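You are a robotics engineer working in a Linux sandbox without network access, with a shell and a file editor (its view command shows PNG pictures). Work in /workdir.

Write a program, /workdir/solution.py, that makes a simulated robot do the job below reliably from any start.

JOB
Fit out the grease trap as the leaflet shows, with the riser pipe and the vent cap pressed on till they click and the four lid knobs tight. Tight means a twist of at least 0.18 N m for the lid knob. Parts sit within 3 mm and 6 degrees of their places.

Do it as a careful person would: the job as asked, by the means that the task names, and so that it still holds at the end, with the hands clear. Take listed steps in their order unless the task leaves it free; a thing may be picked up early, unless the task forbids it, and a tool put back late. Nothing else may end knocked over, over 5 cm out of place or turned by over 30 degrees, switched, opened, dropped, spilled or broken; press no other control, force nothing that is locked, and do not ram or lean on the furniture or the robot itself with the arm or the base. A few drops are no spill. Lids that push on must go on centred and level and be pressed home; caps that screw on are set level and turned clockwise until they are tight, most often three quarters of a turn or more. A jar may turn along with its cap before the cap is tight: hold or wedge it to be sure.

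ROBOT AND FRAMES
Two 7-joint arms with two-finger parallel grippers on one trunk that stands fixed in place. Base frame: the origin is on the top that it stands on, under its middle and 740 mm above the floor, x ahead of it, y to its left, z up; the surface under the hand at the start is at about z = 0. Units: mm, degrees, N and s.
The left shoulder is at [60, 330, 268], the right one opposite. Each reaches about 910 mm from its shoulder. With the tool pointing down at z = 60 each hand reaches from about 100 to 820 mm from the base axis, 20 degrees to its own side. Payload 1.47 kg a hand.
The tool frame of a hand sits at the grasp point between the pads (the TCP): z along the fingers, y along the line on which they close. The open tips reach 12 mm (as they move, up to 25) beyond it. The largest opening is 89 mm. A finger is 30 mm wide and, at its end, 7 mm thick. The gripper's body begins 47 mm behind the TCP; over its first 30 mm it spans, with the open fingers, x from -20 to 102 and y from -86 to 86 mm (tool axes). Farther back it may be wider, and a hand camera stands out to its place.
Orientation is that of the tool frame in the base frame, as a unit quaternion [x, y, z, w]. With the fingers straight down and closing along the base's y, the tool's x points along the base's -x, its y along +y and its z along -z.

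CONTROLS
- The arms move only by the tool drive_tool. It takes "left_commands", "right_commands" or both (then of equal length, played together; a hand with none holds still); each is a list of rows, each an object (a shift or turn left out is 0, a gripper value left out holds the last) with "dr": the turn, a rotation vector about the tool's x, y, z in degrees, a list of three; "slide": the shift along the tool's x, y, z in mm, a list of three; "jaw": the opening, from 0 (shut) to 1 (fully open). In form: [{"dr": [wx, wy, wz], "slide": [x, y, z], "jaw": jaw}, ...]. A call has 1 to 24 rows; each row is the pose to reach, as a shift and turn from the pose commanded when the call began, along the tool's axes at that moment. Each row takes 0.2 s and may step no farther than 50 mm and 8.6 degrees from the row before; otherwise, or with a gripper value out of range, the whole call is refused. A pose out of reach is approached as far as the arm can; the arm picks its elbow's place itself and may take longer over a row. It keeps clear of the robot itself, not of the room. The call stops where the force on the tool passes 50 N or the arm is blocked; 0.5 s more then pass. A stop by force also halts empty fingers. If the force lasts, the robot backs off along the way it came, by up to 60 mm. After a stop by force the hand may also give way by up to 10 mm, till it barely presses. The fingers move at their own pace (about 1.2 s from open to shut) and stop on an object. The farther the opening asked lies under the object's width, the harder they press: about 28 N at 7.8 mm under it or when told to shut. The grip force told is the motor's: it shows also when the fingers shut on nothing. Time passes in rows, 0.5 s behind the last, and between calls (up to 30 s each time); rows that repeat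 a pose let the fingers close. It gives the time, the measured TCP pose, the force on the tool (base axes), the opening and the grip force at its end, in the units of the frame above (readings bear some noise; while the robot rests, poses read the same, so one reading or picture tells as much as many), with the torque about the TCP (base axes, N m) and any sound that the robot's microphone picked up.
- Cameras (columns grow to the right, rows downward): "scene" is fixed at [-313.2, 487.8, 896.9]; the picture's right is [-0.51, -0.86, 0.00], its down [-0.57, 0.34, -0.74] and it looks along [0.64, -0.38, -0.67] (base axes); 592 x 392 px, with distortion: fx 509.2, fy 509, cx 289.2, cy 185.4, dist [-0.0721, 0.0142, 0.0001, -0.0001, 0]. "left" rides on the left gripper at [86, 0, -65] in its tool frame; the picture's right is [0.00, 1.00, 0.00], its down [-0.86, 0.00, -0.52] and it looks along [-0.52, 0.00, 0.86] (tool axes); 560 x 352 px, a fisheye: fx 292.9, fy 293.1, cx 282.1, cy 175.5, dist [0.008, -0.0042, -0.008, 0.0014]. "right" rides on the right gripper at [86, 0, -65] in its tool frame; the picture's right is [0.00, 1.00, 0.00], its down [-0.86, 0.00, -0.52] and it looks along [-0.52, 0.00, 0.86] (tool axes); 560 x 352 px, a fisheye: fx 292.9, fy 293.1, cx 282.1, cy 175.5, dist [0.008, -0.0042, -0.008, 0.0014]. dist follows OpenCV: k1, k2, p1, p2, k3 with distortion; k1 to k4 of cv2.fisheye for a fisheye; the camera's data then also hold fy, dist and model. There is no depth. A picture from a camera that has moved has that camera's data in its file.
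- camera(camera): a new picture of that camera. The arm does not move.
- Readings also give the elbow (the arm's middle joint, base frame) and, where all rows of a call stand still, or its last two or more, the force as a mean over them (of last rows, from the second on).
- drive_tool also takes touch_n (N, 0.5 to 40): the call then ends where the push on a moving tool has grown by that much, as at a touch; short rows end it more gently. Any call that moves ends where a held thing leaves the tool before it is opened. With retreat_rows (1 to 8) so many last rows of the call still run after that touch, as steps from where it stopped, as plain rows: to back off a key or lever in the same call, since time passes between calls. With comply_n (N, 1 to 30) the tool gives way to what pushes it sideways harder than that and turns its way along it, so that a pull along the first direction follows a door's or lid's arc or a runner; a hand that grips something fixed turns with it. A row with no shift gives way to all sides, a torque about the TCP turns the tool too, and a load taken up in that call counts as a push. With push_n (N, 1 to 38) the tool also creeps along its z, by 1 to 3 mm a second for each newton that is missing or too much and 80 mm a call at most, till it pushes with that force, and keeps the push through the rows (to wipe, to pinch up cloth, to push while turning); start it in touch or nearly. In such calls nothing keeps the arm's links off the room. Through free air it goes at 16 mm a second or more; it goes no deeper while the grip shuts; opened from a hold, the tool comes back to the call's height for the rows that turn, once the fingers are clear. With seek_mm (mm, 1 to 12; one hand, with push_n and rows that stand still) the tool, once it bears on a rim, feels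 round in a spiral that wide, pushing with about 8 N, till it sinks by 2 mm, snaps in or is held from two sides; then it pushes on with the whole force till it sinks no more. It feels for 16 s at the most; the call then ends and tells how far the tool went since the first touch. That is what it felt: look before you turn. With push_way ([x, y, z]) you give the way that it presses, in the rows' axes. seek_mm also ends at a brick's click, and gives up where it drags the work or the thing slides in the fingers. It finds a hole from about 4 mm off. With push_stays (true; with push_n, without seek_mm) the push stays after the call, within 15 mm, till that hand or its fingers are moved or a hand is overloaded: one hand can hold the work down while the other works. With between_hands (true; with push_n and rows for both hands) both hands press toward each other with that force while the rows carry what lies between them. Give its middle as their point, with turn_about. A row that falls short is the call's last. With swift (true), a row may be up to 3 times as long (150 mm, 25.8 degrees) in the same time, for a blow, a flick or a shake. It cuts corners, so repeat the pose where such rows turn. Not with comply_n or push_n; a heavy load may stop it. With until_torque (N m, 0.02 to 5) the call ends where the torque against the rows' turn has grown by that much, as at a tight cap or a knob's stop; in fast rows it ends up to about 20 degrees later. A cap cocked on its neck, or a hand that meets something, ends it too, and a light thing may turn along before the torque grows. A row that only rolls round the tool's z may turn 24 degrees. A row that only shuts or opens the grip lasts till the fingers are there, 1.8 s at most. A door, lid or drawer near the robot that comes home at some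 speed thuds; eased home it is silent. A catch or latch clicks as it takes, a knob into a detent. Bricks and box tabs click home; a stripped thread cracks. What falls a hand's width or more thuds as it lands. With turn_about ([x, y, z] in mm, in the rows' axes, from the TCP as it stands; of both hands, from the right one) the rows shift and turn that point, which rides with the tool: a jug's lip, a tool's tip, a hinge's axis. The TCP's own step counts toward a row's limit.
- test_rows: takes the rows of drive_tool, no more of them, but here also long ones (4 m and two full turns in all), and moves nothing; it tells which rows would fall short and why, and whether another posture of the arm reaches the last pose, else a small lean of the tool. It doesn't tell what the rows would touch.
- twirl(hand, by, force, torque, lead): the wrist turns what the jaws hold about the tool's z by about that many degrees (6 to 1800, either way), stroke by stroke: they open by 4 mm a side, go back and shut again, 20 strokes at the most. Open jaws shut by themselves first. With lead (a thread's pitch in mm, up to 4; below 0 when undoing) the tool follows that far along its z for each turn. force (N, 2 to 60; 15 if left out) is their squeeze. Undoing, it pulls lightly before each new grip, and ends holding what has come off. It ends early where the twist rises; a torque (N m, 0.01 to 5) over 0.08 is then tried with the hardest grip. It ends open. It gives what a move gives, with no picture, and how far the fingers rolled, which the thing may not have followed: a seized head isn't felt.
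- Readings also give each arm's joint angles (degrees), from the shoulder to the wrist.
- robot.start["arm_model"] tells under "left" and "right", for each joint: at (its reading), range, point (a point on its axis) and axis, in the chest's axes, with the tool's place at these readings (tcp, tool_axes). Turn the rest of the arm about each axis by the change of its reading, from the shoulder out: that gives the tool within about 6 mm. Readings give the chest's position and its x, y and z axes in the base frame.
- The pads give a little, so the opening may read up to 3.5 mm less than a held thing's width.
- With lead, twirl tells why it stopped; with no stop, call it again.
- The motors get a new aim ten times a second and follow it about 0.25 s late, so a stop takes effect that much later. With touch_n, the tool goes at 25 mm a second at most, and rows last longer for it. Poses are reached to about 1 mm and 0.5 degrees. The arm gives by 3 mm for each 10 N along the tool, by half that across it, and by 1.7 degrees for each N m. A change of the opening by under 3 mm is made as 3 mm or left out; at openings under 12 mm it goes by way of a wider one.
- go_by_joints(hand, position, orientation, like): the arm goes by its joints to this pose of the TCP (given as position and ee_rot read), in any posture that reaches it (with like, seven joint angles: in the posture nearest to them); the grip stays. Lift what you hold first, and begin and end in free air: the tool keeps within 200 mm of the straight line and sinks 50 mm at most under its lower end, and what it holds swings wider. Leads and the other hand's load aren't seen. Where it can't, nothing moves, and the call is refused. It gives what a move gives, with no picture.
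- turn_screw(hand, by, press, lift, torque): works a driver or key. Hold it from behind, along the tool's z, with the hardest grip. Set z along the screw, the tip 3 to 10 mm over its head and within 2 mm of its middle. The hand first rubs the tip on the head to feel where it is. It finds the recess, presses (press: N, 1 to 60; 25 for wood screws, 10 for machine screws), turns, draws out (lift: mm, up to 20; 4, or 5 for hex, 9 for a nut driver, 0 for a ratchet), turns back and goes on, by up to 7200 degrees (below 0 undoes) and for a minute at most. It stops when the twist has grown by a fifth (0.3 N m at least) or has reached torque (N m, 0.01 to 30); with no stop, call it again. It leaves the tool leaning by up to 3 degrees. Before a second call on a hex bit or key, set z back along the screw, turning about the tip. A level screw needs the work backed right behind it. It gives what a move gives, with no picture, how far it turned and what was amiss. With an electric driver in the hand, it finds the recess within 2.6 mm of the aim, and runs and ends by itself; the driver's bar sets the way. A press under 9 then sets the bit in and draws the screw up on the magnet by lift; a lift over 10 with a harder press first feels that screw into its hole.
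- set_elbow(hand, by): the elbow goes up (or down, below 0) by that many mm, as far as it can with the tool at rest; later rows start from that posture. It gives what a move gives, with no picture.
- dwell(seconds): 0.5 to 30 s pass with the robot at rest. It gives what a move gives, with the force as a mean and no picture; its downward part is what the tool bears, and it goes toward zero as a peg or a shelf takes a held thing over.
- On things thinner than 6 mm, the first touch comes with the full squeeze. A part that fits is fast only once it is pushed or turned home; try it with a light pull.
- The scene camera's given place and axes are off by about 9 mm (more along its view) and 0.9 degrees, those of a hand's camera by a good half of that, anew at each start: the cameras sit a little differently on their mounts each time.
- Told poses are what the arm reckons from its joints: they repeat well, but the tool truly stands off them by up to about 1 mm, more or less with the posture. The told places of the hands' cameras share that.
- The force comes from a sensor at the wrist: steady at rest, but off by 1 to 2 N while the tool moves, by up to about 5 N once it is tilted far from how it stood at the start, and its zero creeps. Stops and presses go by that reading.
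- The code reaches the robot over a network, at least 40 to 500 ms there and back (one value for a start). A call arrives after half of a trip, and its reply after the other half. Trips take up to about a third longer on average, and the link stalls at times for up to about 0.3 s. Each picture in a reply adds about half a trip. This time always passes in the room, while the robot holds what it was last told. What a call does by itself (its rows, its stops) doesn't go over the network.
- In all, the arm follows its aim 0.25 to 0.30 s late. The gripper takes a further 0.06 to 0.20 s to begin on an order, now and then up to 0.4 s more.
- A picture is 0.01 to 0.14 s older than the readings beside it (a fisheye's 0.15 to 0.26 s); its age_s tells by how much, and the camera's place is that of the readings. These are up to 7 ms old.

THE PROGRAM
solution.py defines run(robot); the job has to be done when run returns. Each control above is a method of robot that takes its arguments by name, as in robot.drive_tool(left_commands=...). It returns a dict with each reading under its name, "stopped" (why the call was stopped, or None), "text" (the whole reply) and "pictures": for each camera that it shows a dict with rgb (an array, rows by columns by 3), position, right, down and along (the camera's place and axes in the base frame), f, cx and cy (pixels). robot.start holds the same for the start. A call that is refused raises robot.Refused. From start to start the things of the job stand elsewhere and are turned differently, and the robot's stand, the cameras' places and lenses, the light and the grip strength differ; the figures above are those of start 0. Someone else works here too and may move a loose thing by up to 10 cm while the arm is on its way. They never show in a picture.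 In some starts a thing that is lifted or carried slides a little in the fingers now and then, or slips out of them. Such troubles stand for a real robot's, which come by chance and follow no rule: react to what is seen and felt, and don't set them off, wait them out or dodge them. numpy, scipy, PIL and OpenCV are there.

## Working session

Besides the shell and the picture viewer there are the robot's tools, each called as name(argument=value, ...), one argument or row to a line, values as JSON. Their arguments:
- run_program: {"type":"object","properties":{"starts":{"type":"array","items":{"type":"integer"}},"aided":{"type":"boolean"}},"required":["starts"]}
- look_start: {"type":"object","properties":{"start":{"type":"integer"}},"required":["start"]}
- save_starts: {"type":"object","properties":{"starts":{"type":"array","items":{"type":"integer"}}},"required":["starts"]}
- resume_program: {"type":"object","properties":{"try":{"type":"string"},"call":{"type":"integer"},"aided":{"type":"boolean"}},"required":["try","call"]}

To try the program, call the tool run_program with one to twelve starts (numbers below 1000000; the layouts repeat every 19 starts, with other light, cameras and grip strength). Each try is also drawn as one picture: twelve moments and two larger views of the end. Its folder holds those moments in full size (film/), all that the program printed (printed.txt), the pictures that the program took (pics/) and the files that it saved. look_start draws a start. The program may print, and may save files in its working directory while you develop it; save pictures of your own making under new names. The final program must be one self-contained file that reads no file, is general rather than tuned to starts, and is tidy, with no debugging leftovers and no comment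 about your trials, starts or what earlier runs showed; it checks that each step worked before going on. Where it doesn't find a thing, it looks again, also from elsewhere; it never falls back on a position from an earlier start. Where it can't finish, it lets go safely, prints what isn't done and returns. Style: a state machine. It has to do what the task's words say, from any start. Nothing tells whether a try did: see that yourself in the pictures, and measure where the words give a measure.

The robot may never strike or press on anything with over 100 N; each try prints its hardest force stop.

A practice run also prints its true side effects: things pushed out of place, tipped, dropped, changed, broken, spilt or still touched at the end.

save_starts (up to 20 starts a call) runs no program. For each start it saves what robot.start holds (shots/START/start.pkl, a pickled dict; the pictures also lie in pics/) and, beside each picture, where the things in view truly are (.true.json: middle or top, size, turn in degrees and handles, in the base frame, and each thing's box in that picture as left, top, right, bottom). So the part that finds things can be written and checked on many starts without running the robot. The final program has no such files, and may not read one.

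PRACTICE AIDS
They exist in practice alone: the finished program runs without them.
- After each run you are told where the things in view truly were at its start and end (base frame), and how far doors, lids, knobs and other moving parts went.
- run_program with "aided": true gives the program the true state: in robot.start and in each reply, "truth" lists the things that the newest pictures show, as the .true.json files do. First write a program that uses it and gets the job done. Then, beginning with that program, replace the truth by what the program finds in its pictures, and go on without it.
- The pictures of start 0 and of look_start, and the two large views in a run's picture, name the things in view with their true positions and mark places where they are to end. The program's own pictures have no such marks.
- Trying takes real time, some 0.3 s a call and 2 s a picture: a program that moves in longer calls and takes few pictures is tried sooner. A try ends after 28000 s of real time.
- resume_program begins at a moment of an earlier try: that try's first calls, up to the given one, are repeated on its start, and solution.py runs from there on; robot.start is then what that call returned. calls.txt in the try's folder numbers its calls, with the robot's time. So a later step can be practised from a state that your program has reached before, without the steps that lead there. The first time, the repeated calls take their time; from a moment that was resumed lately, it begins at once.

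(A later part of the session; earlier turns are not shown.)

```bash
cd /workdir; cat src/m_job.py
```

```text
# ---------------------------------------------------------------------------
# The job, as a state machine
# ---------------------------------------------------------------------------

ORDER = ("riser", "inlet baffle", "outlet baffle", "basket", "lid", "knob", "cap")
TOUCH = 4.0                         # N
SNUG, FIRM = 0.3, 0.42              # N m; well over the twist asked for, since the wrist's reading is jumpy
MOST_SETBACKS, MOST_PLANS = 10, 16  # for one part


class State(Enum):
    SURVEY = auto()
    CHOOSE = auto()
    LOCATE = auto()
    PLAN = auto()
    DRAG = auto()
    PICK = auto()
    SET_DOWN = auto()
    INSERT = auto()
    PRESS = auto()
    SCREW = auto()
    VERIFY = auto()
    RECOVER = auto()
    FINISH = auto()
    END = auto()


class Job:
    """Each state is a method of the same name that gives the next state."""

    def __init__(self, robot):
        self.robot = robot
        self.scene = Scene()
        self.hands = [Hand(robot, name) for name in HANDS]
        self.planner = Planner(self.scene, self.hands)
        self.mover = Mover(self.planner)
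        self.eyes = Eyes(self.mover)
        self.state = State.SURVEY
        self.thing = None           # the part at work
        self.transfer = self.nudge = None
        self.setbacks = self.plans = 0
        self.doubts = 0             # how many setbacks there were since it was last located
        self.tank_moved = False
        self.clicks = 0             # how many had been heard when it was picked up

    @property
    def clicked(self):
        return sum(hand.clicks for hand in self.hands) > self.clicks

    def run(self):
        while self.state is not State.END:
            trace('state', self)
            try:
                self.state = getattr(self, self.state.name.lower())()
            except (Setback, self.robot.Refused) as why:
                print(f"Setback in {self.state.name}: {why}")
                self.setbacks += 4 if isinstance(why, Bump) else 1
                self.tank_moved |= isinstance(why, TankMoved)
                self.state = State.RECOVER if self.setbacks <= MOST_SETBACKS else State.FINISH

    def survey(self):
        self.eyes.take_stock()
        for thing in self.scene.things:
            if thing.pose is None and thing.name != "knob":
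                self.eyes.search(thing)
        return State.CHOOSE

    def choose(self):
        self.setbacks = self.plans = 0
        self.planner.refused.clear()
        self.planner.strokes.clear()
        to_do = [thing for name in ORDER for thing in self.scene.named(name) if not thing.done]
        if not to_do:
            return State.FINISH
        self.thing = min((thing for thing in to_do if thing.name == to_do[0].name), key=lambda thing: thing.pose is None)
        return State.LOCATE

    def locate(self):
        thing, tank = self.thing, self.scene.tank
        if tank.pose is None:
            self.find(tank)
        self.find(thing)
        if thing.name == "lid" and thing.centre[2] < RIM:
            self.find(tank)         # once the lid is in the hand, it hides the tank
        thing.seat, self.doubts = self.scene.seat_under(thing), 0
        return State.PLAN if thing.seat is None else self.after_seating()

    def find(self, thing):
        if not (thing.pose is not None and self.eyes.inspect(thing)) and not self.eyes.search(thing):
            self.setbacks += 2
            raise Setback(f"the {thing.name} is nowhere to be seen")

    def plan(self):
        self.plans += 1
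        if self.plans > MOST_PLANS:
            return State.FINISH
        thing, planner = self.thing, self.planner
        self.transfer = planner.next_transfer(thing) or self.make_room(planner.next_transfer)
        if self.transfer is None and (thing.name in ROUND_PARTS or tilt(thing.pose) > 10 or thing.centre[2] > RIM):
            self.nudge = planner.nudge(thing)
            if self.nudge:
                return State.DRAG
            self.transfer = self.make_room(planner.nudge)
        if self.transfer is None:
            planner.refused.clear()
            raise Setback(f"no hand can take the {thing.name} as it lies")
        trace('plan', self.transfer)
        return State.PICK

    def make_room(self, plan_for):
        """A transfer that takes a loose part out of the way of the one at work, or None."""
        other = self.planner.in_the_way(self.thing, plan_for)
        if other is None:
            return None
        if not self.eyes.inspect(other):
            other.pose = None
            raise Setback(f"the {other.name} is no longer where it was")
        return self.planner.aside(other, {}, away_from=self.thing)

    def drag(self):
        """Draws a fallen part out of a corner in which no grip can be had."""
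        thing, (hand, reach, way) = self.thing, self.nudge
        trace('drag', hand, (reach.tool[:3, 3], round(180 - tilt(reach.tool)), way))
        self.mover.go(hand, reach.above, reach.posture)
        self.planner.strokes.append((thing.centre, way))
        hand.open_to(0)
        self.lower(hand, raised(reach.tool, 15))
        hand.move(raised(reach.tool, -40), 5, touch_n=TOUCH)
        if hand.stopped:
            hand.push_down(8, 3)
            hand.push_down(8, 15, way)
        trace('dragged', hand, (hand.tool[:3, 3], hand.force, hand.stopped))
        thing.pose, thing.lost = pose(way) @ thing.pose, True
        self.withdraw(hand)
        return State.LOCATE

    def pick(self):
        thing, hand, grip, reach = self.transfer.thing, self.transfer.hand, self.transfer.grip, self.transfer.pick
        self.planner.refused.append((hand, reach.above))
        self.mover.go(hand, reach.above, reach.posture)
        hand.open_to(reach.opening)
        top = apply(thing.pose, thing.model.skin)[:, 2].max()
        hover = max(15, top + 18 - apply(backed(reach.tool), (0, 0, tip_depth(reach.opening)))[2])
        self.lower(hand, raised(backed(reach.tool), hover))
        view = hand.look()
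        stands = tilt(thing.pose) < 5 and thing.name in ROUND_PARTS
        T = self.eyes.refit(thing, [view], SLIDE if stands else 3 * SLIGHTLY) if self.eyes.show(thing, [view]) else thing.pose
        if T is None:
            raise Setback(f"the {thing.name} is no longer where it was")
        tool = T @ inv(thing.pose) @ reach.tool
        self.eyes.note(thing, T, [view])
        if distance(thing, thing.pose, reach.tool @ inv(grip.tool)) > 7:
            raise Setback(f"the {thing.name} lies otherwise than planned for")
        hand.move(raised(backed(tool), hover))
        for goal in (backed(tool), tool):
            if not hand.is_at(goal) and not hand.move(goal, 10, touch_n=TOUCH) and not hand.is_at(goal):
                self.withdraw(hand)
                thing.lost = True
                raise Setback(f"the hand met something above the {thing.name}")
        hand.open_to(0)
        trace('gripped', hand, hand.opening)
        if abs(hand.opening - grip.width) > 4.5:
            hand.open_to(reach.opening)
            self.withdraw(hand)
            raise Setback(f"the fingers did not get the {thing.name} properly")
        hand.load, hand.load_pose = thing, inv(grip.tool)
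        thing.seat, self.clicks = None, sum(hand.clicks for hand in self.hands)
        way = self.planner.way_out(hand)
        steps = [3 * UP, way, 27 * UP] if is_cramped(tool) else [10 * UP, way, 20 * UP] if way.any() else [30 * UP]
        if not all(hand.move(pose(step) @ hand.aim, 8, touch_n=18) for step in steps):
            self.check_load(hand)
            hand.move(tool, 10, touch_n=TOUCH)
            self.let_go(hand, reach.opening)
            raise Setback(f"the {thing.name} does not come up freely")
        self.planner.refused.pop()
        self.lift(hand)
        return State.SET_DOWN if self.transfer.seat is None else State.INSERT

    def lift(self, hand):
        try:
            hand.rise()
        finally:
            self.check_load(hand)

    def lower(self, hand, goal):
        """Goes down to a pose in free air, ready to stop at a touch."""
        if not hand.move(goal, 20, touch_n=TOUCH + 2):
            self.check_load(hand)
            raise Setback(f"the {hand.name} hand was stopped on its way down: {hand.stopped}")

    def check_load(self, hand):
        """Notes the loss of a thing that has slipped out of the fingers."""
        if hand.load and hand.opening < self.transfer.grip.width - 6:
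            thing = hand.load
            thing.pose, thing.certainty, thing.lost = self.scene.landing(thing, hand.tool @ hand.load_pose), 0.0, True
            hand.load = None
            raise Setback(f"the {thing.name} slipped out of the fingers")

    def look_at_load(self, hand):
        view = hand.look()
        self.check_load(hand)
        self.eyes.refit_load(hand, view)
        return View(view.camera, view.rgb, view.tool, view.opening, hand.load_solids)

    def let_go(self, hand, opening):
        hand.load.pose, hand.load = hand.tool @ hand.load_pose, None
        hand.open_to(opening)
        self.withdraw(hand)

    @staticmethod
    def withdraw(hand):
        if not hand.is_at(backed(hand.aim)):
            hand.move(backed(hand.aim), 10)
        hand.move(raised(hand.aim, 30), 10)
        hand.rise()

    def set_down(self):
        hand, reach = self.transfer.hand, self.transfer.place
        self.mover.go(hand, reach.above, reach.posture)
        self.look_at_load(hand)
        tool = self.transfer.goal @ inv(hand.load_pose)
        self.lower(hand, raised(tool, 25))
        hand.move(raised(tool, -5), 2, touch_n=2.5)
        self.check_load(hand)
        trace('set down', hand, (hand.tool[2, 3] - tool[2, 3]).round(1))
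        self.let_go(hand, reach.opening + 4)
        return State.LOCATE

    def insert(self):
        thing, hand, reach = self.thing, self.transfer.hand, self.transfer.place
        tank, slack, entry = self.scene.tank, thing.part.slack, thing.part.entry - self.transfer.release
        seat = raised(self.transfer.seat, self.transfer.release)
        seat = seat @ turn(z=bearing(inv(tank.pose @ seat) @ self.transfer.goal))

        def aim():
            """The tool's pose with the load in its seat, as a fresh look gives it."""
            view = self.look_at_load(hand)
            if thing.name != "lid":
                self.eyes.refit_tank([view])
            return tank.pose @ seat @ inv(hand.load_pose)

        def short():
            return hand.tool[2, 3] - tool[2, 3]

        def feel_down():
            hand.move(raised(tool, -3), 5, touch_n=TOUCH)
            self.check_load(hand)
            trace('inserted', hand, (short().round(1), hand.force))

        self.mover.go(hand, reach.above, reach.posture)
        tool = aim()
        hand.move(raised(tool, max(short(), entry + 12)))
        self.lower(hand, raised(tool, entry + 12))
        tool = aim()
        hand.move(raised(tool, entry + 5), 5, touch_n=TOUCH)
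        feel_down()
        if short() > slack:
            tool = aim()
        if short() > max(slack, entry - 4):
            hand.move(raised(hand.aim, 5), 5)
            hand.move(raised(tool, entry + 4), 5, touch_n=TOUCH)
            feel_down()
        if short() > max(slack, entry - 4):
            hand.push_down(8, 3, seek_mm=4)
            trace('sought', hand, (short().round(1), hand.force))
        for _ in range(2):
            if slack < short() < entry - 2:
                hand.push_down(10, 15, comply_n=3)
                trace('eased', hand, (short().round(1), hand.force))
        self.check_load(hand)
        if short() > slack:
            thing.certainty = 0.0
            raise Setback(f"the {thing.name} did not go in")
        if thing.name == "riser":
            hand.push_down(12)
            trace('pushed', hand, short().round(1))
        thing.seat = self.transfer.seat
        self.let_go(hand, reach.opening)
        return self.after_seating()

    def after_seating(self):
        return {"riser": State.PRESS, "cap": State.PRESS, "knob": State.SCREW}.get(self.thing.name, State.VERIFY)

    def come_down_on(self, thing, height, openings):
        """Brings a hand to hover over a seated part; gives the hand and the pose with the tips at that height on it."""
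        tank = self.scene.tank
        thing.pose = tank.pose @ thing.seat
        hand, reach = self.planner.from_above(thing, (0, 0, height), openings)
        if hand is None:
            raise Setback(f"no hand can get at the {thing.name} from above")
        self.mover.go(hand, reach.above, reach.posture)
        hand.open_to(openings[0])
        self.lower(hand, raised(reach.tool, 2 * thing.model.middle[2] - height + thing.part.slack + 14))
        view = hand.look()
        self.eyes.refit_tank([view])
        seated = thing.pose
        fits = []
        for rise in np.arange(0, thing.part.slack + 1, 4):
            thing.pose = raised(seated, rise)
            fits.append(self.eyes.refit(thing, [view], (2, 2, 5, 0, 0, 0)))
        thing.pose = seated
        if all(T is None or np.linalg.norm(T[:2, 3] - seated[:2, 3]) > 5 for T in fits):
            thing.seat, thing.lost = None, True
            raise Setback(f"the {thing.name} is not in its place")
        tool = pose(apply(seated, (0, 0, height + tip_depth(openings[1]))), reach.tool[:3, :3])
        hand.move(raised(tool, hand.aim[2, 3] - tool[2, 3]))
        return hand, tool

    def press(self):
        thing = self.thing
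        opening = 25 if thing.name == "riser" else 0
        hand, tool = self.come_down_on(thing, 2 * thing.model.middle[2], (opening, opening))
        hand.move(raised(tool, -4), 5, touch_n=TOUCH)
        trace('press touch', hand, (hand.tool[2, 3] - tool[2, 3]).round(1))
        for force in (14, 24, 32, 38, 42, 46):
            if force <= 38:
                hand.push_down(force, 6)
            else:
                hand.drive([{"slide": [0, 0, 1.2]}] * 4)
            trace('press', hand, (force, (hand.tool[2, 3] - tool[2, 3]).round(1), self.clicked, hand.force, hand.opening))
            if self.clicked or hand.stopped:
                break
        hand.move(raised(hand.tool, 25), 5)
        hand.rise()
        if not self.clicked:
            raise Setback(f"the {thing.name} did not click")
        return State.VERIFY

    def screw(self):
        thing = self.thing
        hand, tool = self.come_down_on(thing, 7, (44, 27))
        for _ in range(6):
            self.lower(hand, raised(hand.aim, tool[2, 3] + 3 - hand.aim[2, 3]))
            tight = hand.twirl(by=1800, force=20, torque=SNUG, lead=1.0)
            if hand.stopped:
                break
        trace('twirl', hand, (tight, (hand.tool[2, 3] - tool[2, 3]).round(1), hand.joints[6]))
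        if tight:
            holds = [hand.twirl(by=45, force=20, torque=FIRM) for _ in range(2)]
            trace('twirl', hand, holds)
            tight = holds[-1] or hand.twirl(by=30, force=20, torque=SNUG)
        trace('twist', hand)
        hand.open_to(44)
        self.withdraw(hand)
        if not tight:
            self.planner.refused.append((hand, hand.arrival))
            raise Setback("the knob is not tight")
        return State.VERIFY

    def verify(self):
        thing, tank = self.thing, self.scene.tank
        self.scene.put(tank, tank.pose)
        views = self.eyes.look_at(thing, 2 + bool(self.doubts))
        if thing.name != "lid":
            self.eyes.refit_tank(views)
        T = self.eyes.refit(thing, views, FREE)
        if T is None or not self.sits_right(T, views):
            raise Setback(f"the {thing.name} is not seen to sit right")
        thing.done = True
        if thing.name == "lid":
            self.scene.close_tank()
        return State.CHOOSE

    def sits_right(self, T, views):
        model = self.thing.model
        off = apply(T, model.middle) - self.thing.centre
        trace('verify', self.thing, (off, round(tilt(T), 1), round(mark_evidence(model, T, views, ()), 1)))
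        return np.linalg.norm(off[:2]) < 5 and -5 < off[2] < 2.8 and tilt(T) < 7 and mark_evidence(model, T, views, ()) > -1

    def recover(self):
        for hand in self.hands:
            self.lift(hand)
        if self.thing is None:
            return State.SURVEY
        if self.tank_moved:
            self.find(self.scene.tank)
            self.tank_moved = False
        if any(hand.load for hand in self.hands):
            to_seat = self.transfer.thing is self.thing and self.setbacks % 3 != 0
            self.transfer = self.planner.onward(self.transfer, to_seat) or self.transfer
            trace('plan', self.transfer)
            return State.SET_DOWN if self.transfer.seat is None else State.INSERT
        self.doubts += 1
        if self.thing.seat is not None and self.doubts > 1 + (self.thing.name in ROUND_PARTS):
            self.thing.seat, self.thing.certainty, self.thing.lost = None, 0.0, True
        return State.LOCATE if self.thing.seat is None else self.after_seating()

    def finish(self):
        for hand, step in itertools.product(self.hands, (self.put_aside, self.put_straight_down, self.mover.park)):
            try:
                step(hand)
            except (Setback, self.robot.Refused) as why:
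                print(f"Setback in {self.state.name}: {why}")
        undone = [thing.name for name in ORDER for thing in self.scene.named(name) if not thing.done]
        print("Not done: " + ", ".join(undone) if undone else "The grease trap is fitted out.")
        return State.END

    def put_aside(self, hand):
        plan = hand.load and self.planner.onward(self.transfer, to_seat=False)
        if plan:
            self.transfer = plan
            self.set_down()

    def put_straight_down(self, hand):
        if hand.load:
            hand.move(raised(hand.aim, -lowest(hand.aim, hand.skin(16))), 15, touch_n=TOUCH)
            self.let_go(hand, hand.opening + 12)
```

```bash
cd /workdir; cat src/l_eyes.py src/g_find.py
```

```text
# ---------------------------------------------------------------------------
# Looking
# ---------------------------------------------------------------------------

# Poses of the left hand (x, y, z, yaw, pitch) that show its half of the table; the right one mirrors them.
SURVEYS = (
    [(300, 120, 380, 90, 0), (450, 0, 380, 180, 0), (470, 340, 380, 180, 0), (420, 680, 380, 200, 0),
     (280, 560, 380, 90, -15), (300, 480, 380, 270, -5), (330, 100, 380, 270, -15), (300, 200, 360, 35, -20)],
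    [(260, -30, 320, 180, 0), (400, 60, 340, 300, -15), (520, 260, 340, 240, -15), (520, 520, 320, 150, -15),
     (330, 720, 320, 160, -10), (160, 680, 320, 260, 0), (360, 330, 320, 140, 0), (260, 140, 320, 140, 0)],
)
LEAST_SUPPORT, AMPLE_SUPPORT = 0.3, 0.5
FARTHER = 110.0                     # mm; how much farther off a hand looks for a thing that may be elsewhere


def colour_share(points, colour, views, others):
    """How much of what the views show at the points has the colour."""
    shares = []
    for view in views:
        seen = points[view.sees(points, others)]
        if len(seen):
            shares.append(sample(view.share(colour), view.project(seen)[None])[0])
    return float(np.concatenate(shares).mean()) if shares else 0.0


def colour_match(thing, T, views, others):
    """How well the views bear out the thing's colour at T; the lid has to show its dark handle too."""
    share = colour_share(apply(T, thing.model.paint), thing.colour, views, others)
    if thing.name == "lid":
        share *= ramp(colour_share(apply(T, HANDLE.skin(6)), "dark", views, others), 0.1, 0.35)
    return share


def distance(thing, a, b):
    """How far the thing's farthest point lies apart in two poses, its symmetry aside."""
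    if thing.name in ROUND_PARTS:
        ends = [(0, 0, 0), 2 * thing.model.middle]
        return float(np.linalg.norm(apply(a, ends) - apply(b, ends), axis=1).max())
    count = PARTS[thing.name].symmetry if thing.name in PARTS else 1
    return float(min(np.linalg.norm(apply(a @ turn(z=360 * k / count), thing.model.skin) - apply(b, thing.model.skin), axis=1).max()
                     for k in range(count)))


class Eyes:
    def __init__(self, mover):
        self.mover, self.planner, self.hands = mover, mover.planner, mover.hands
        self.scene = self.planner.scene
        self.surveys = 0

    @property
    def free_hands(self):
        return [hand for hand in self.hands if not hand.load]

    def survey(self):
        """Pictures of the whole table, from other places than the last time."""
        views = []
        for hand in sorted(self.free_hands, key=lambda hand: hand.parked):
            for x, y, z, yaw, pitch in SURVEYS[self.surveys % len(SURVEYS)]:
                tool = tool_pose((x, y * hand.arm.side, z), yaw * hand.arm.side, pitch)
                try:
                    for posture in hand.arm.postures(tool)[:1]:
                        self.mover.go(hand, tool, posture)
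                        hand.open_to(FULL_OPENING)
                        views.append(hand.look())
                except NoWay as why:
                    print(f"A view was left out: {why}")
        self.surveys += 1
        return views

    def settle(self, thing, guesses, views):
        """The best fit that one of the guesses leads to, and its support; it rests as guessed unless the views object."""
        others = self.scene.solids([thing])
        views = best_views(thing.model, guesses[0], views, others, 6)
        if not views:
            return guesses[0], 0.0
        fits = match(thing.model, guesses, views, others, PLANAR)
        if thing.name in PARTS:
            guesses = [T for T, _ in fits[:2]]
            if thing.name in ROUND_PARTS and LEAST_SUPPORT < fits[0][1] < 0.7:
                middle = pose(apply(guesses[0], thing.model.middle))
                guesses += [middle @ turn(*axis) @ inv(middle) @ guesses[0] for axis in ring(20, 0, count=8)[:, :3]]
            loose = match(thing.model, guesses, views, others, FREE)[0]
            depth = self.scene.depth(thing, loose[0])
            if loose[1] > fits[0][1] + 0.1 and depth < MOST_DEPTH:
                return raised(loose[0], depth), loose[1]
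        return fits[0]

    def candidates(self, thing, views, masks, region, count):
        """Poses that the thing may have in the views, as (worth, support, pose), the likeliest first."""
        found = []
        for sign in SIGNS[thing.name]:
            for score, place in spot(sign, views, masks, BOARD_TOP / 2 * (thing.name in PARTS), region, count):
                ground = self.scene.ground(place[:3, 3]) * (thing.name in PARTS)
                place = raised(place, ground - place[2, 3])
                T, support = self.settle(thing, [place @ attitude for attitude in sign.attitudes], views)
                found.append((score * support, support, T))
        return sorted(found, key=lambda candidate: -candidate[0])

    def tumbled(self, thing, views, region):
        """The like for a thing that may lean or lie any way; it is found by its colour in space."""
        others, found = self.scene.solids([thing]), []
        for cloud in colour_clouds("dark", views, others, region, 8) if thing.name == "lid" else ():
            for T, support in match(thing.model, handle_poses(cloud), views, others, TUMBLING)[:1]:
                found.append((0.6 * support * colour_match(thing, T, views, others), support, T))
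        for cloud in colour_clouds(thing.colour, views, others, region, 2) if thing.colour in VIVID else ():
            guesses = tumbled_poses(thing.model, cloud, views, others)
            for T, support in match(thing.model, guesses, views, others, TUMBLING)[:1]:
                found.append((0.6 * support * colour_match(thing, T, views, others), support - 0.08, T))
                centre = cloud.mean(axis=0)
                place = flat(*centre[:2], self.scene.ground(centre), bearing(T))
                T, support = self.settle(thing, [place @ P for sign in SIGNS[thing.name] for P in sign.attitudes], views)
                found.append((0.6 * support * colour_match(thing, T, views, others), support, T))
        return found

    def in_trap(self, thing, views):
        """The like for a small, dull thing that has fallen into the tank or onto its lid; it is found by its edges."""
        tank, model, others = self.scene.tank, thing.model, self.scene.solids([thing])
        ground = tank.pose @ shift(z=FLOOR if tank.name == "tank" else RIM + LID_THICKNESS)
        shifts = plane_grid(0, 4, (-132, 133), (-92, 93)).reshape(-1, 3) @ ground[:3, :3].T
        shifts = shifts[np.min([solid.distance(ground[:3, 3] + shifts + 16 * UP) for solid in others], axis=0) > 10]
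        poses = sweep(model, [ground @ T for T in round_attitudes(thing.name, 36)], shifts, views, others)
        poses += [T @ upside_down(2 * model.middle[2]) for T in poses if abs(tilt(T) - 55) > 5]
        return [(0.5 * support * ramp(self.exposure(thing, T, views), 0, 1.5), support - 0.15, T)
                for T, support in match(model, poses, views, others, PLANAR)]

    def exposure(self, thing, T, views):
        """How many edges the views together would show of the thing at T, as a share of all its edges."""
        others = self.scene.solids([thing])
        return sum(len(thing.model.outline(T, view, others)) for view in views) / len(thing.model.edges)

    def take_stock(self):
        """Surveys the table, calibrates the cameras and notes where everything seems to be."""
        views = self.survey()
        for hand in self.hands:
            own = [view for view in views if view.camera is hand.camera]
            if len(own) < 4:
                raise Setback(f"the {hand.name} camera has too few views")
            calibrate(hand.camera, own)
        self.scene.map_table(views)
        masks = [view.clear_pixels(STAND) for view in views]
        for name, count in STOCK.items():
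            things = self.scene.named(name)
            found = self.candidates(things[0], views, masks, self.scene.table, 2 * count)
            for thing, (worth, support, T) in zip(things, found):
                trace('stock', thing, (round(worth, 2), round(support, 2)), T=T)
                if worth > 0.1:
                    self.note(thing, T, best_views(thing.model, T, views, self.scene.solids(), 6))
                    masks = [mask * view.clear_pixels(thing.solids) for mask, view in zip(masks, views)]
        self.scene.racks = [box(10, 54, (0, 25)).moved(thing.pose) for thing in self.scene.things
                            if thing.name in SLOT_X and thing.pose is not None]

    def look_at(self, thing, count=2, farther=0.0):
        views = []
        for _ in range(4):
            hand, vantages = self.planner.vantages(thing, self.free_hands, count - len(views), farther)
            try:
                for tool, posture in vantages:
                    self.mover.go(hand, tool, posture)
                    if farther:
                        hand.open_to(FULL_OPENING)
                    views.append(hand.look())
                break
            except NoWay as why:
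                print(f"A view was left out: {why}")
        return views

    def inspect(self, thing):
        """Looks closely where the thing is thought to be, and around; tells whether it was found."""
        farther = FARTHER * thing.lost
        for _ in range(3):
            views = self.look_at(thing, 2 + bool(farther), farther)
            T = self.find_in(thing, views, 150 + farther) if views else None
            if T is None:
                if farther:
                    return False
                farther = FARTHER
                continue
            before = thing.centre
            self.note(thing, T, views)
            if farther:
                self.review(self.scene.neighbours(thing), views)
            if np.linalg.norm(thing.centre - before) < 35 and not farther:
                break
            farther = 0.0
        return True

    def review(self, things, views):
        """Notes where things now lie that the views show to have been disturbed."""
        for thing in things:
            if self.refit(thing, views, 2 * SLIGHTLY) is None:
                T = self.find_in(thing, views, 130)
                if T is not None:
                    self.note(thing, T, views)

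    def find_in(self, thing, views, radius):
        """The thing's pose in the views, within radius of where it is thought to be, or None."""
        others = self.scene.solids([thing])
        masks = [view.clear_pixels(others) for view in views]
        near = np.linalg.norm(plane_grid(0, CELL)[..., :2] - thing.centre[:2], axis=-1) < radius
        found = self.candidates(thing, views, masks, self.scene.table & near, 2)
        guesses = [thing.pose]
        if thing.lost and thing.name in PARTS and self.scene.tank.pose is not None:
            guesses += [self.scene.tank.pose @ raised(seat, height) for seat in self.scene.free_seats(thing)
                        for height in (0, thing.part.slack)]
        for guess in guesses:
            T, support = self.settle(thing, [guess], views)
            found.append((0.6 * support * colour_match(thing, T, views, others), support, T))
        if thing.lost and thing.name in ("riser", "knob") and self.scene.tank.pose is not None:
            found += self.in_trap(thing, views)
        if thing.lost or max(support for _, support, _ in found) < AMPLE_SUPPORT:
            found += self.tumbled(thing, views, self.scene.table & near)
        trace('inspect', thing, [(round(w, 2), round(s, 2)) for w, s, _ in found], T=max(found, key=lambda candidate: candidate[0])[2])
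        found = [(support * self.credit(thing, T, views), T) for worth, support, T in found
                 if worth > 0.15 and support > LEAST_SUPPORT]
        return max(found, key=lambda fit: fit[0])[1] if found else None

    def credit(self, thing, T, views):
        """Less than 1 for a pose that leaves no room, lies far from the last one, or is little seen."""
        way = np.linalg.norm(apply(T, thing.model.middle) - thing.centre) * (not thing.lost)
        return ((1 if self.scene.admits(thing, T) else 0.7) * (1 - 0.25 * ramp(way, 20, 80))
                * ramp(self.exposure(thing, T, views) / len(views), -0.1, 0.4))

    def search(self, thing):
        """Looks over the whole table for the thing, and closely at each likely place."""
        for _ in SURVEYS:
            views = self.survey()
            others = self.scene.solids([thing])
            masks = [view.clear_pixels(others) for view in views]
            places = [T for worth, _, T in self.candidates(thing, views, masks, self.scene.table, 4)[:4] if worth > 0.06]
            if thing.colour in VIVID:
                clouds = colour_clouds(thing.colour, views, others, self.scene.table, 2)
                places[1:1] = [pose(cloud.mean(axis=0) - thing.model.middle) for cloud in clouds]
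            for T in places:
                thing.pose, thing.certainty, thing.lost = T, 0.0, True
                if self.inspect(thing):
                    return True
        thing.pose = None
        return False

    def note(self, thing, T, views):
        """Takes a fitted pose into the scene; the views also tell which way round the thing lies."""
        if thing.name == "riser" or thing.model.marks:
            others = self.scene.solids([thing])
            if thing.name == "riser":
                axis, reversal, evidence = 2, upside_down(52), socket_evidence(T, views, others)
            else:
                axis, reversal, evidence = 0, HALF_TURN, mark_evidence(thing.model, T, views, others)
            agreement = 0.0 if thing.pose is None else T[:3, axis] @ thing.pose[:3, axis]
            certainty = min(thing.certainty, 4) * np.sign(agreement) * (abs(agreement) > 0.8) + evidence
            T, thing.certainty = T @ reversal if certainty < 0 else T, abs(certainty)
            trace('way', thing, (round(evidence, 1), round(thing.certainty, 1)), T=T)
        self.scene.put(thing, T)
        thing.lost = False

    def refit(self, thing, views, freedom):
        """The thing's pose refined in the views, or None where they don't show it there."""
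        others = self.scene.solids([thing])
        T, support = fit_pose(thing.model, thing.pose, views, freedom, (8, 5, 3, 2, 2), others)
        colour = colour_match(thing, T, views, others)
        trace('refit', thing, (round(support, 2), round(colour, 2), round(distance(thing, T, thing.pose), 1)), T=T)
        least = LEAST_SUPPORT * (0.6 if thing.colour == "black" else 1)     # black on black shows few edges
        return T if support > least and support * colour > 0.17 else None

    def show(self, thing, views):
        """Whether the views take in enough of the thing's edges to go by."""
        return sum(len(thing.model.outline(thing.pose, view, self.scene.solids([thing]))) for view in views) >= 30

    def refit_tank(self, views):
< truncated lines 271-308 >
...bove: a patch of colour at some height."""
    colour: str
    height: float
    half: tuple                     # half the patch's length and width, or its radius
    attitudes: list                 # the thing's poses that give this patch, seen from its middle on the ground


# The ways in which a round part lies: how high its middle is then, and how far its axis is tipped.
LYING = {"riser": [(19.3, 90)], "knob": [(13.5, 90), (11.8, 55)], "cap": [(15, 90)]}


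def round_attitudes(name, count=8):
    length = 2 * MODELS[name].middle[2]
    lying = [T for height, angle in LYING[name] for T in turned(on_side(length, height, angle), count)]
    return [np.eye(4), upside_down(length)] + lying


def roughly(*attitudes):
    return [turn(z=yaw) @ T for T in attitudes for yaw in (0, -4, 4, -8, 8)]


SIGNS = {
    "tank": [Sign("grey", RIM, (135, 96), [np.eye(4)])],
    "closed tank": [Sign("grey", RIM + LID_THICKNESS, (135, 96), [np.eye(4)])],
    "lid": [Sign("grey", 17, (135, 96), [shift(z=10), np.eye(4)])],
    "leaflet": [Sign("paper", 0, (45, 210), turned(shift(x=-45), 2))],
    "inlet baffle": [Sign("red", 98, (7, 27), roughly(np.eye(4))),
                     Sign("red", 9, (9, 27), roughly(*turned(on_side(2 * 94, 6.1, 87.2), 2)))],
    "outlet baffle": [Sign("blue", 94, (7, 27), roughly(np.eye(4))),
                      Sign("blue", 9, (9, 27), roughly(*turned(on_side(2 * 90, 6.1, 87.1), 2)))],
    "basket": [Sign("yellow", 60, (34, 64), roughly(np.eye(4), *turned(on_side(70, 33), 2)))],
    "riser": [Sign("grey", 20, (27, 20), turned(on_side(52, 19.3), 2)),
              Sign("grey", 45, (21,), [np.eye(4), upside_down(52)])],
    "knob": [Sign("black", 14, (15,), round_attitudes("knob"))],
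    "cap": [Sign("blue", 12, (16,), round_attitudes("cap"))],
}


def overhead(views, masks, colours, z):
    """The mean share of the colours on the plane at height z, and how well each cell was seen."""
    grid = plane_grid(z, CELL)
    total, weight = np.zeros((2,) + grid.shape[:2], np.float32)
    for view, mask in zip(views, masks):
        eye = view.eye[:3, 3]
        near = np.hypot(grid[..., 0] - eye[0], grid[..., 1] - eye[1]) < 2.3 * (eye[2] - z)
        if not near.any():
            continue
        window = tuple(slice(k.min(), k.max() + 1) for k in np.nonzero(near))
        pixels = view.project(grid[window])
        seen = ramp(sample(mask, pixels), 0.8, 1) * ramp(unit(eye - grid[window])[..., 2], 0.4, 0.8)
        seen *= view.camera.covers(pixels)
        total[window] += seen * sample(sum(view.share(colour) for colour in colours), pixels)
        weight[window] += seen
    return total / (weight + 1e-3), np.minimum(weight, 1)


def best_run(values):
    """The slice with the largest sum."""
    sums = np.r_[0, np.cumsum(values)]
    end = np.argmax(sums - np.minimum.accumulate(sums))
    return slice(np.argmin(sums[:end + 1]), end)


def patch_kernels(half, yaw, border):
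    """The inside of a patch and a border around it, on the overhead grid."""
    n = int((np.linalg.norm(half) + 1.5 * border + 3) / CELL)
    cells = np.stack(np.mgrid[-n:n + 1, -n:n + 1, 0:1], axis=-1)[:, :, 0] * CELL
    shape = cylinder(half[0], (-999, 999)) if len(half) == 1 else box(*half, 999).moved(turn(z=yaw))
    distance = shape.distance(cells)
    inside = ramp(distance, 1, -2) * (distance > -2 * border)
    around = ramp(distance, 0, 3) * (distance < border + 2)
    return [(kernel / kernel.sum()).astype(np.float32) for kernel in (inside, around)]


def spot(sign, views, masks, ground, region, count):
    """The likeliest places of a sign, as pairs of a score and the pose of the patch's middle on the ground."""
    share, seen = overhead(views, masks, [sign.colour], ground + sign.height)
    small = max(sign.half) < 40
    yaws = [0] if len(sign.half) == 1 else np.arange(0, 180, 10 if small else 4)
    scores = []
    for yaw in yaws:
        inside, around = ([cv2.filter2D(image, -1, kernel, borderType=cv2.BORDER_CONSTANT) for image in (share * seen, seen)]
                          for kernel in patch_kernels(sign.half, yaw, 8 if small else 14))
        scores.append(inside[0] / np.maximum(inside[1], 0.6) - (around[0] + 0.02) / (around[1] + 0.04))
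    best, which = np.max(scores, axis=0) * region, np.argmax(scores, axis=0)
    grid, places = plane_grid(ground, CELL), []
    while len(places) < count and best.max() > 0.25:
        cell = np.unravel_index(best.argmax(), best.shape)
        places.append((float(best[cell]), flat(*grid[cell], yaws[which[cell]])))
        best[np.linalg.norm(grid - grid[cell], axis=-1) < 1.7 * max(sign.half)] = 0
    return places


def view_worth(model, T, view, others):
    """Grows with how many of the model's edges the view shows, and how large."""
    pixels = view.project(apply(T, model.outline(T, view, others)[:, :3])).astype(np.float32)
    return len(pixels) * np.sqrt(cv2.contourArea(cv2.convexHull(pixels))) if len(pixels) > 2 else 0.0


def best_views(model, T, views, others, count):
    worth = [view_worth(model, T, view, others) for view in views]
    return [views[k] for k in np.argsort(worth)[::-1][:count] if worth[k] > 0.25 * max(worth)]


def match(model, guesses, views, others, freedom):
    """Fits each guess; gives the pairs of pose and support, the best first."""
    def ranked(poses, reaches):
        fits = [fit_pose(model, T, views, freedom, reaches, others) for T in poses]
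        if model.name in ("knob", "cap"):
            fits = [(T, support * (0.6 if end_evidence(model, T, views, others) < 0 else 1)) for T, support in fits]
        return sorted(fits, key=lambda fit: -fit[1])

    return ranked([T for T, _ in ranked(guesses, (7, 4))[:4]], (3, 2, 2))


HALF_TURN = turn(z=180)


def mark_evidence(model, T, views, others):
    """Positive where the model's marks show as at T, negative where they show as with it turned half round."""
    evidence = 0.0
    for view, (marks, colour), (sign, P) in itertools.product(views, model.marks, ((1, T), (-1, T @ HALF_TURN))):
        points = apply(P, marks)
        points = points[view.sees(points, others) & view.sees(points, moved(model.solids, P), -1.0)]
        if len(points) > 3:
            evidence += 2 * sign * float(sample(view.share(colour), view.project(points)[None]).mean())
    return evidence


def end_evidence(model, T, views, others):
    """Positive where a knob shows its brass insert at the top of T, or a cap its hollow at the foot; negative if reversed."""
    barrel, evidence = model.barrels[0].moved(T), 0.0
    for view in views:
        facing = 90 - angle_between(view.eye[:3, 3] - barrel.frame[:3, 3], T[:3, 2])
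        rings = [ring(radius, np.sign(facing) * barrel.half[2])[:, :3] for radius in (3, 4.5, 6, 9.5, 13.2)]
        points = apply(barrel.frame, rings)
        if abs(facing) > 25 and view.sees(points.reshape(-1, 3), others).mean() > 0.9:
            tones = sample(view.tones, view.project(points))
            brass = np.ptp(np.percentile(tones[:4] @ (1, 1, -2), (30, 92))) - 0.27
            smooth = 0.25 - np.mean(tones[4] - tones[3])
            evidence += np.sign(facing) * np.clip(10 * (brass if model.name == "knob" else smooth), -1, 2)
    return evidence


def socket_evidence(T, views, others):
    """Positive where the riser's wide socket lies at the foot of T, negative where it lies at the top.

    The socket shows by its width and by the thin line of its step."""
    widths, lines = [], []
    for view in views:
        eye = apply(inv(T), view.eye[:3, 3])
        if not 27 < angle_between(eye - (0, 0, 26), UP) < 153:
            continue
        swell = []
        for zone in ((2, 14), (38, 50)):
            edges = flanks(cylinder(19.2, zone), eye, 1.0)
            points, outward = apply(T, edges[:, :3]), unit(edges[:, :3] * (1, 1, 0)) @ T[:3, :3].T
            found, normal, strength = search_edges(view, view.tones, placed(T, edges), 4)
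            pixels = view.project(points)
            offset = np.sum((found - pixels) * normal, axis=1) / np.sum((view.project(points + outward) - pixels) * normal, axis=1)
            offset[~view.sees(points, others) | (strength < 0.15)] = np.nan
            swell.append([np.nanmedian(side) if np.isfinite(side).sum() > 4 else np.nan for side in offset.reshape(2, -1)])
        widths.append(np.clip(np.sum(np.subtract(*swell)) / 2, -1, 1))
        contrast = []
        for z in (16, 36):
            arc = ring(19.2, z, count=90)[:, :3]
            arc = arc[(np.sum(unit(arc * (1, 1, 0)) * unit(eye - arc), axis=1) > 0.25) & view.sees(apply(T, arc), others)]
            if len(arc) < 10:
                break
            strips = apply(T, arc[:, None] + np.arange(-4, 4.1, 0.25)[:, None] * UP)
            profile = sample(view.tones, view.project(strips)).mean(axis=(0, 2))
            contrast.append(np.abs(2 * profile[6:-6] - profile[:-12] - profile[12:]).max())
        if len(contrast) == 2:
            lines.append(np.clip((contrast[0] - contrast[1]) / 0.08, -1, 1))
    return float(np.nansum(widths) + np.sum(lines))


# ---------------------------------------------------------------------------
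# Finding a thing that has fallen and may lie any way
# ---------------------------------------------------------------------------

def sweep(model, attitudes, shifts, views, others, count=10):
    """The poses, out of all the attitudes at all the shifts, along whose outlines the views show most edges."""
    scores = np.zeros((len(attitudes), len(shifts)))
    for view in views:
        down, right = np.gradient(view.tones.mean(axis=-1))
        grain = np.dstack([down ** 2 - right ** 2, -2 * right * down]) / (right ** 2 + down ** 2 + 0.04 ** 2)[..., None]
        grain = cv2.GaussianBlur(grain, (0, 0), 1.2) * view.clear_pixels(others, apply(attitudes[0], model.middle)[2])[..., None]
        for score, T in zip(scores, attitudes):
            edges = placed(T, model.edges_toward(apply(inv(T), view.eye[:3, 3])))[::2]
            pixels = view.project(edges[:, :3] + shifts[:, None])
            u, v = unit(view.project(edges[:, :3] + edges[:, 3:] + shifts[:, None]) - pixels).transpose(2, 0, 1)
            score += np.sum(sample(grain, pixels) * np.dstack([u * u - v * v, 2 * u * v]), axis=2).mean(axis=1)
    poses = []
    for _ in range(count):
        attitude, place = np.unravel_index(scores.argmax(), scores.shape)
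        poses.append(pose(shifts[place]) @ attitudes[attitude])
        scores[:, np.linalg.norm(shifts - shifts[place], axis=1) < 9] = -np.inf
    return poses


def colour_clouds(colour, views, others, region, count):
    """Clouds of points over the region that have the colour in the views that see them, the largest first."""
    grid = plane_grid(0, CELL)[::2, ::2] + np.arange(3, 200, 2 * CELL)[:, None, None, None] * UP
    inside = np.broadcast_to(region[::2, ::2], grid.shape[:3]).copy()
    points, shares = grid[inside], []
    for view in views:
        pixels = view.project(points)
        column, row = np.clip(pixels, 0, view.camera.size - 1).round().astype(int).T
        shares.append(view.camera.covers(pixels) & (cv2.blur(view.share(colour), (3, 3))[row, column] > 0.4))
    kept = np.sum(shares, axis=0) > 1
    seen = np.array([view.sees(points[kept], others) for view in views])
    votes = (np.array(shares)[:, kept] & seen).sum(axis=0)
    apart = np.min([solid.distance(points[kept]) for solid in others], axis=0) > 2
    kept[kept] = apart & (votes > 1) & (votes > 0.75 * seen.sum(axis=0))
    inside[inside] = kept
    labels, _ = ndimage.label(inside, np.ones((3, 3, 3)))
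    sizes = np.bincount(labels[inside], minlength=1)
    return [grid[labels == label] for label in np.argsort(-sizes)[:count] if sizes[label] > 5]


WAYS = ring(1, 0, count=16)[:, :2]


def extent(view, colour, cloud):
    """How far the patch of colour that shows the cloud reaches in each of the ways, or None without such a patch."""
    labels, _ = ndimage.label(cv2.blur(view.share(colour), (3, 3)) > 0.4)
    column, row = view.project(cloud[view.sees(cloud)]).round().astype(int).T
    hits = np.bincount(labels[row, column], minlength=1)
    hits[0] = 0
    pixels = np.argwhere((hits > 0.1 * len(cloud))[np.minimum(labels, len(hits) - 1)] & (labels < len(hits)))
    return (pixels[:, ::-1] @ WAYS.T).max(axis=0) if len(pixels) else None


def fill_patches(model, T, patches, others):
    """Moves the model from T until its painted part fills the patches, pairs of a view and an extent.

    Gives the pose and the mean miss in pixels."""
    points = np.vstack([solid.skin(8 if solid.round else 200) for solid in model.solids[:model.painted]])
    for _ in range(8):
        frame = pose(apply(T, points).mean(axis=0))
        trials = np.array([apply(frame @ twist(six) @ inv(frame) @ T, points) for six in np.vstack([np.zeros(6), np.eye(6)])])
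        misses = []
        for view, reach in patches:
            spread = view.project(trials) @ WAYS.T
            miss = spread.max(axis=1) - reach
            misses.append(miss * ((miss[0] < 0) | view.sees(trials[0], others)[spread[0].argmax(axis=0)]))
        misses = np.hstack(misses)
        J = (misses[1:] - misses[0]).T
        weighted = J.T / np.hypot(1, misses[0] / 3)
        T = frame @ twist(-np.linalg.solve(weighted @ J + 0.3 * np.eye(6), weighted @ misses[0])) @ inv(frame) @ T
    return T, np.abs(misses[0]).mean()


def handle_poses(cloud):
    """Poses of the lid, if a cloud of dark points has the shape of its handle."""
    centre = cloud.mean(axis=0)
    _, spread, (along, *_) = np.linalg.svd((cloud - centre) / np.sqrt(len(cloud)), full_matrices=False)
    if not (19 < spread[0] < 35 and spread[1] < 15):
        return []
    handle = flat(*centre, heading(along)) @ turn(y=angle_between(along, UP) - 90)
    poses = [handle @ turn(x=roll) @ shift(z=-29) for roll in range(-84, 85, 4)]
    return [T for T in poses if apply(T, MODELS["lid"].skin)[:, 2].min() > -15]


def tumbled_poses(model, cloud, views, others):
    """Poses in which the model would fill a cloud of its colour."""
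    colour, centre = SIGNS[model.name][0].colour, cloud.mean(axis=0)
    patches = [patch for patch in ((view, extent(view, colour, cloud)) for view in views) if patch[1] is not None]
    if len(patches) < 2:
        return []
    if model.barrels:
        attitudes = [pose(rotation=T[:3, :3]) for sign in SIGNS[model.name] for T in sign.attitudes]
    else:
        length = np.linalg.svd(cloud - centre, full_matrices=False)[2][0]
        along = pose(rotation=Rotation.align_vectors([length], [(0, 1, 0)])[0].as_matrix())
        attitudes = [along @ turn(y=roll) for roll in range(0, 360, 10)]
    middle = (model.paint.min(axis=0) + model.paint.max(axis=0)) / 2
    fits = [fill_patches(model, pose(centre) @ T @ pose(-middle), patches, others) for T in attitudes]
    fits = [fit for fit in fits if apply(fit[0], model.skin)[:, 2].min() > -15]
    return [T for T, miss in fits if miss < min(6, 1.5 * min(fit[1] for fit in fits) + 0.5)]
```

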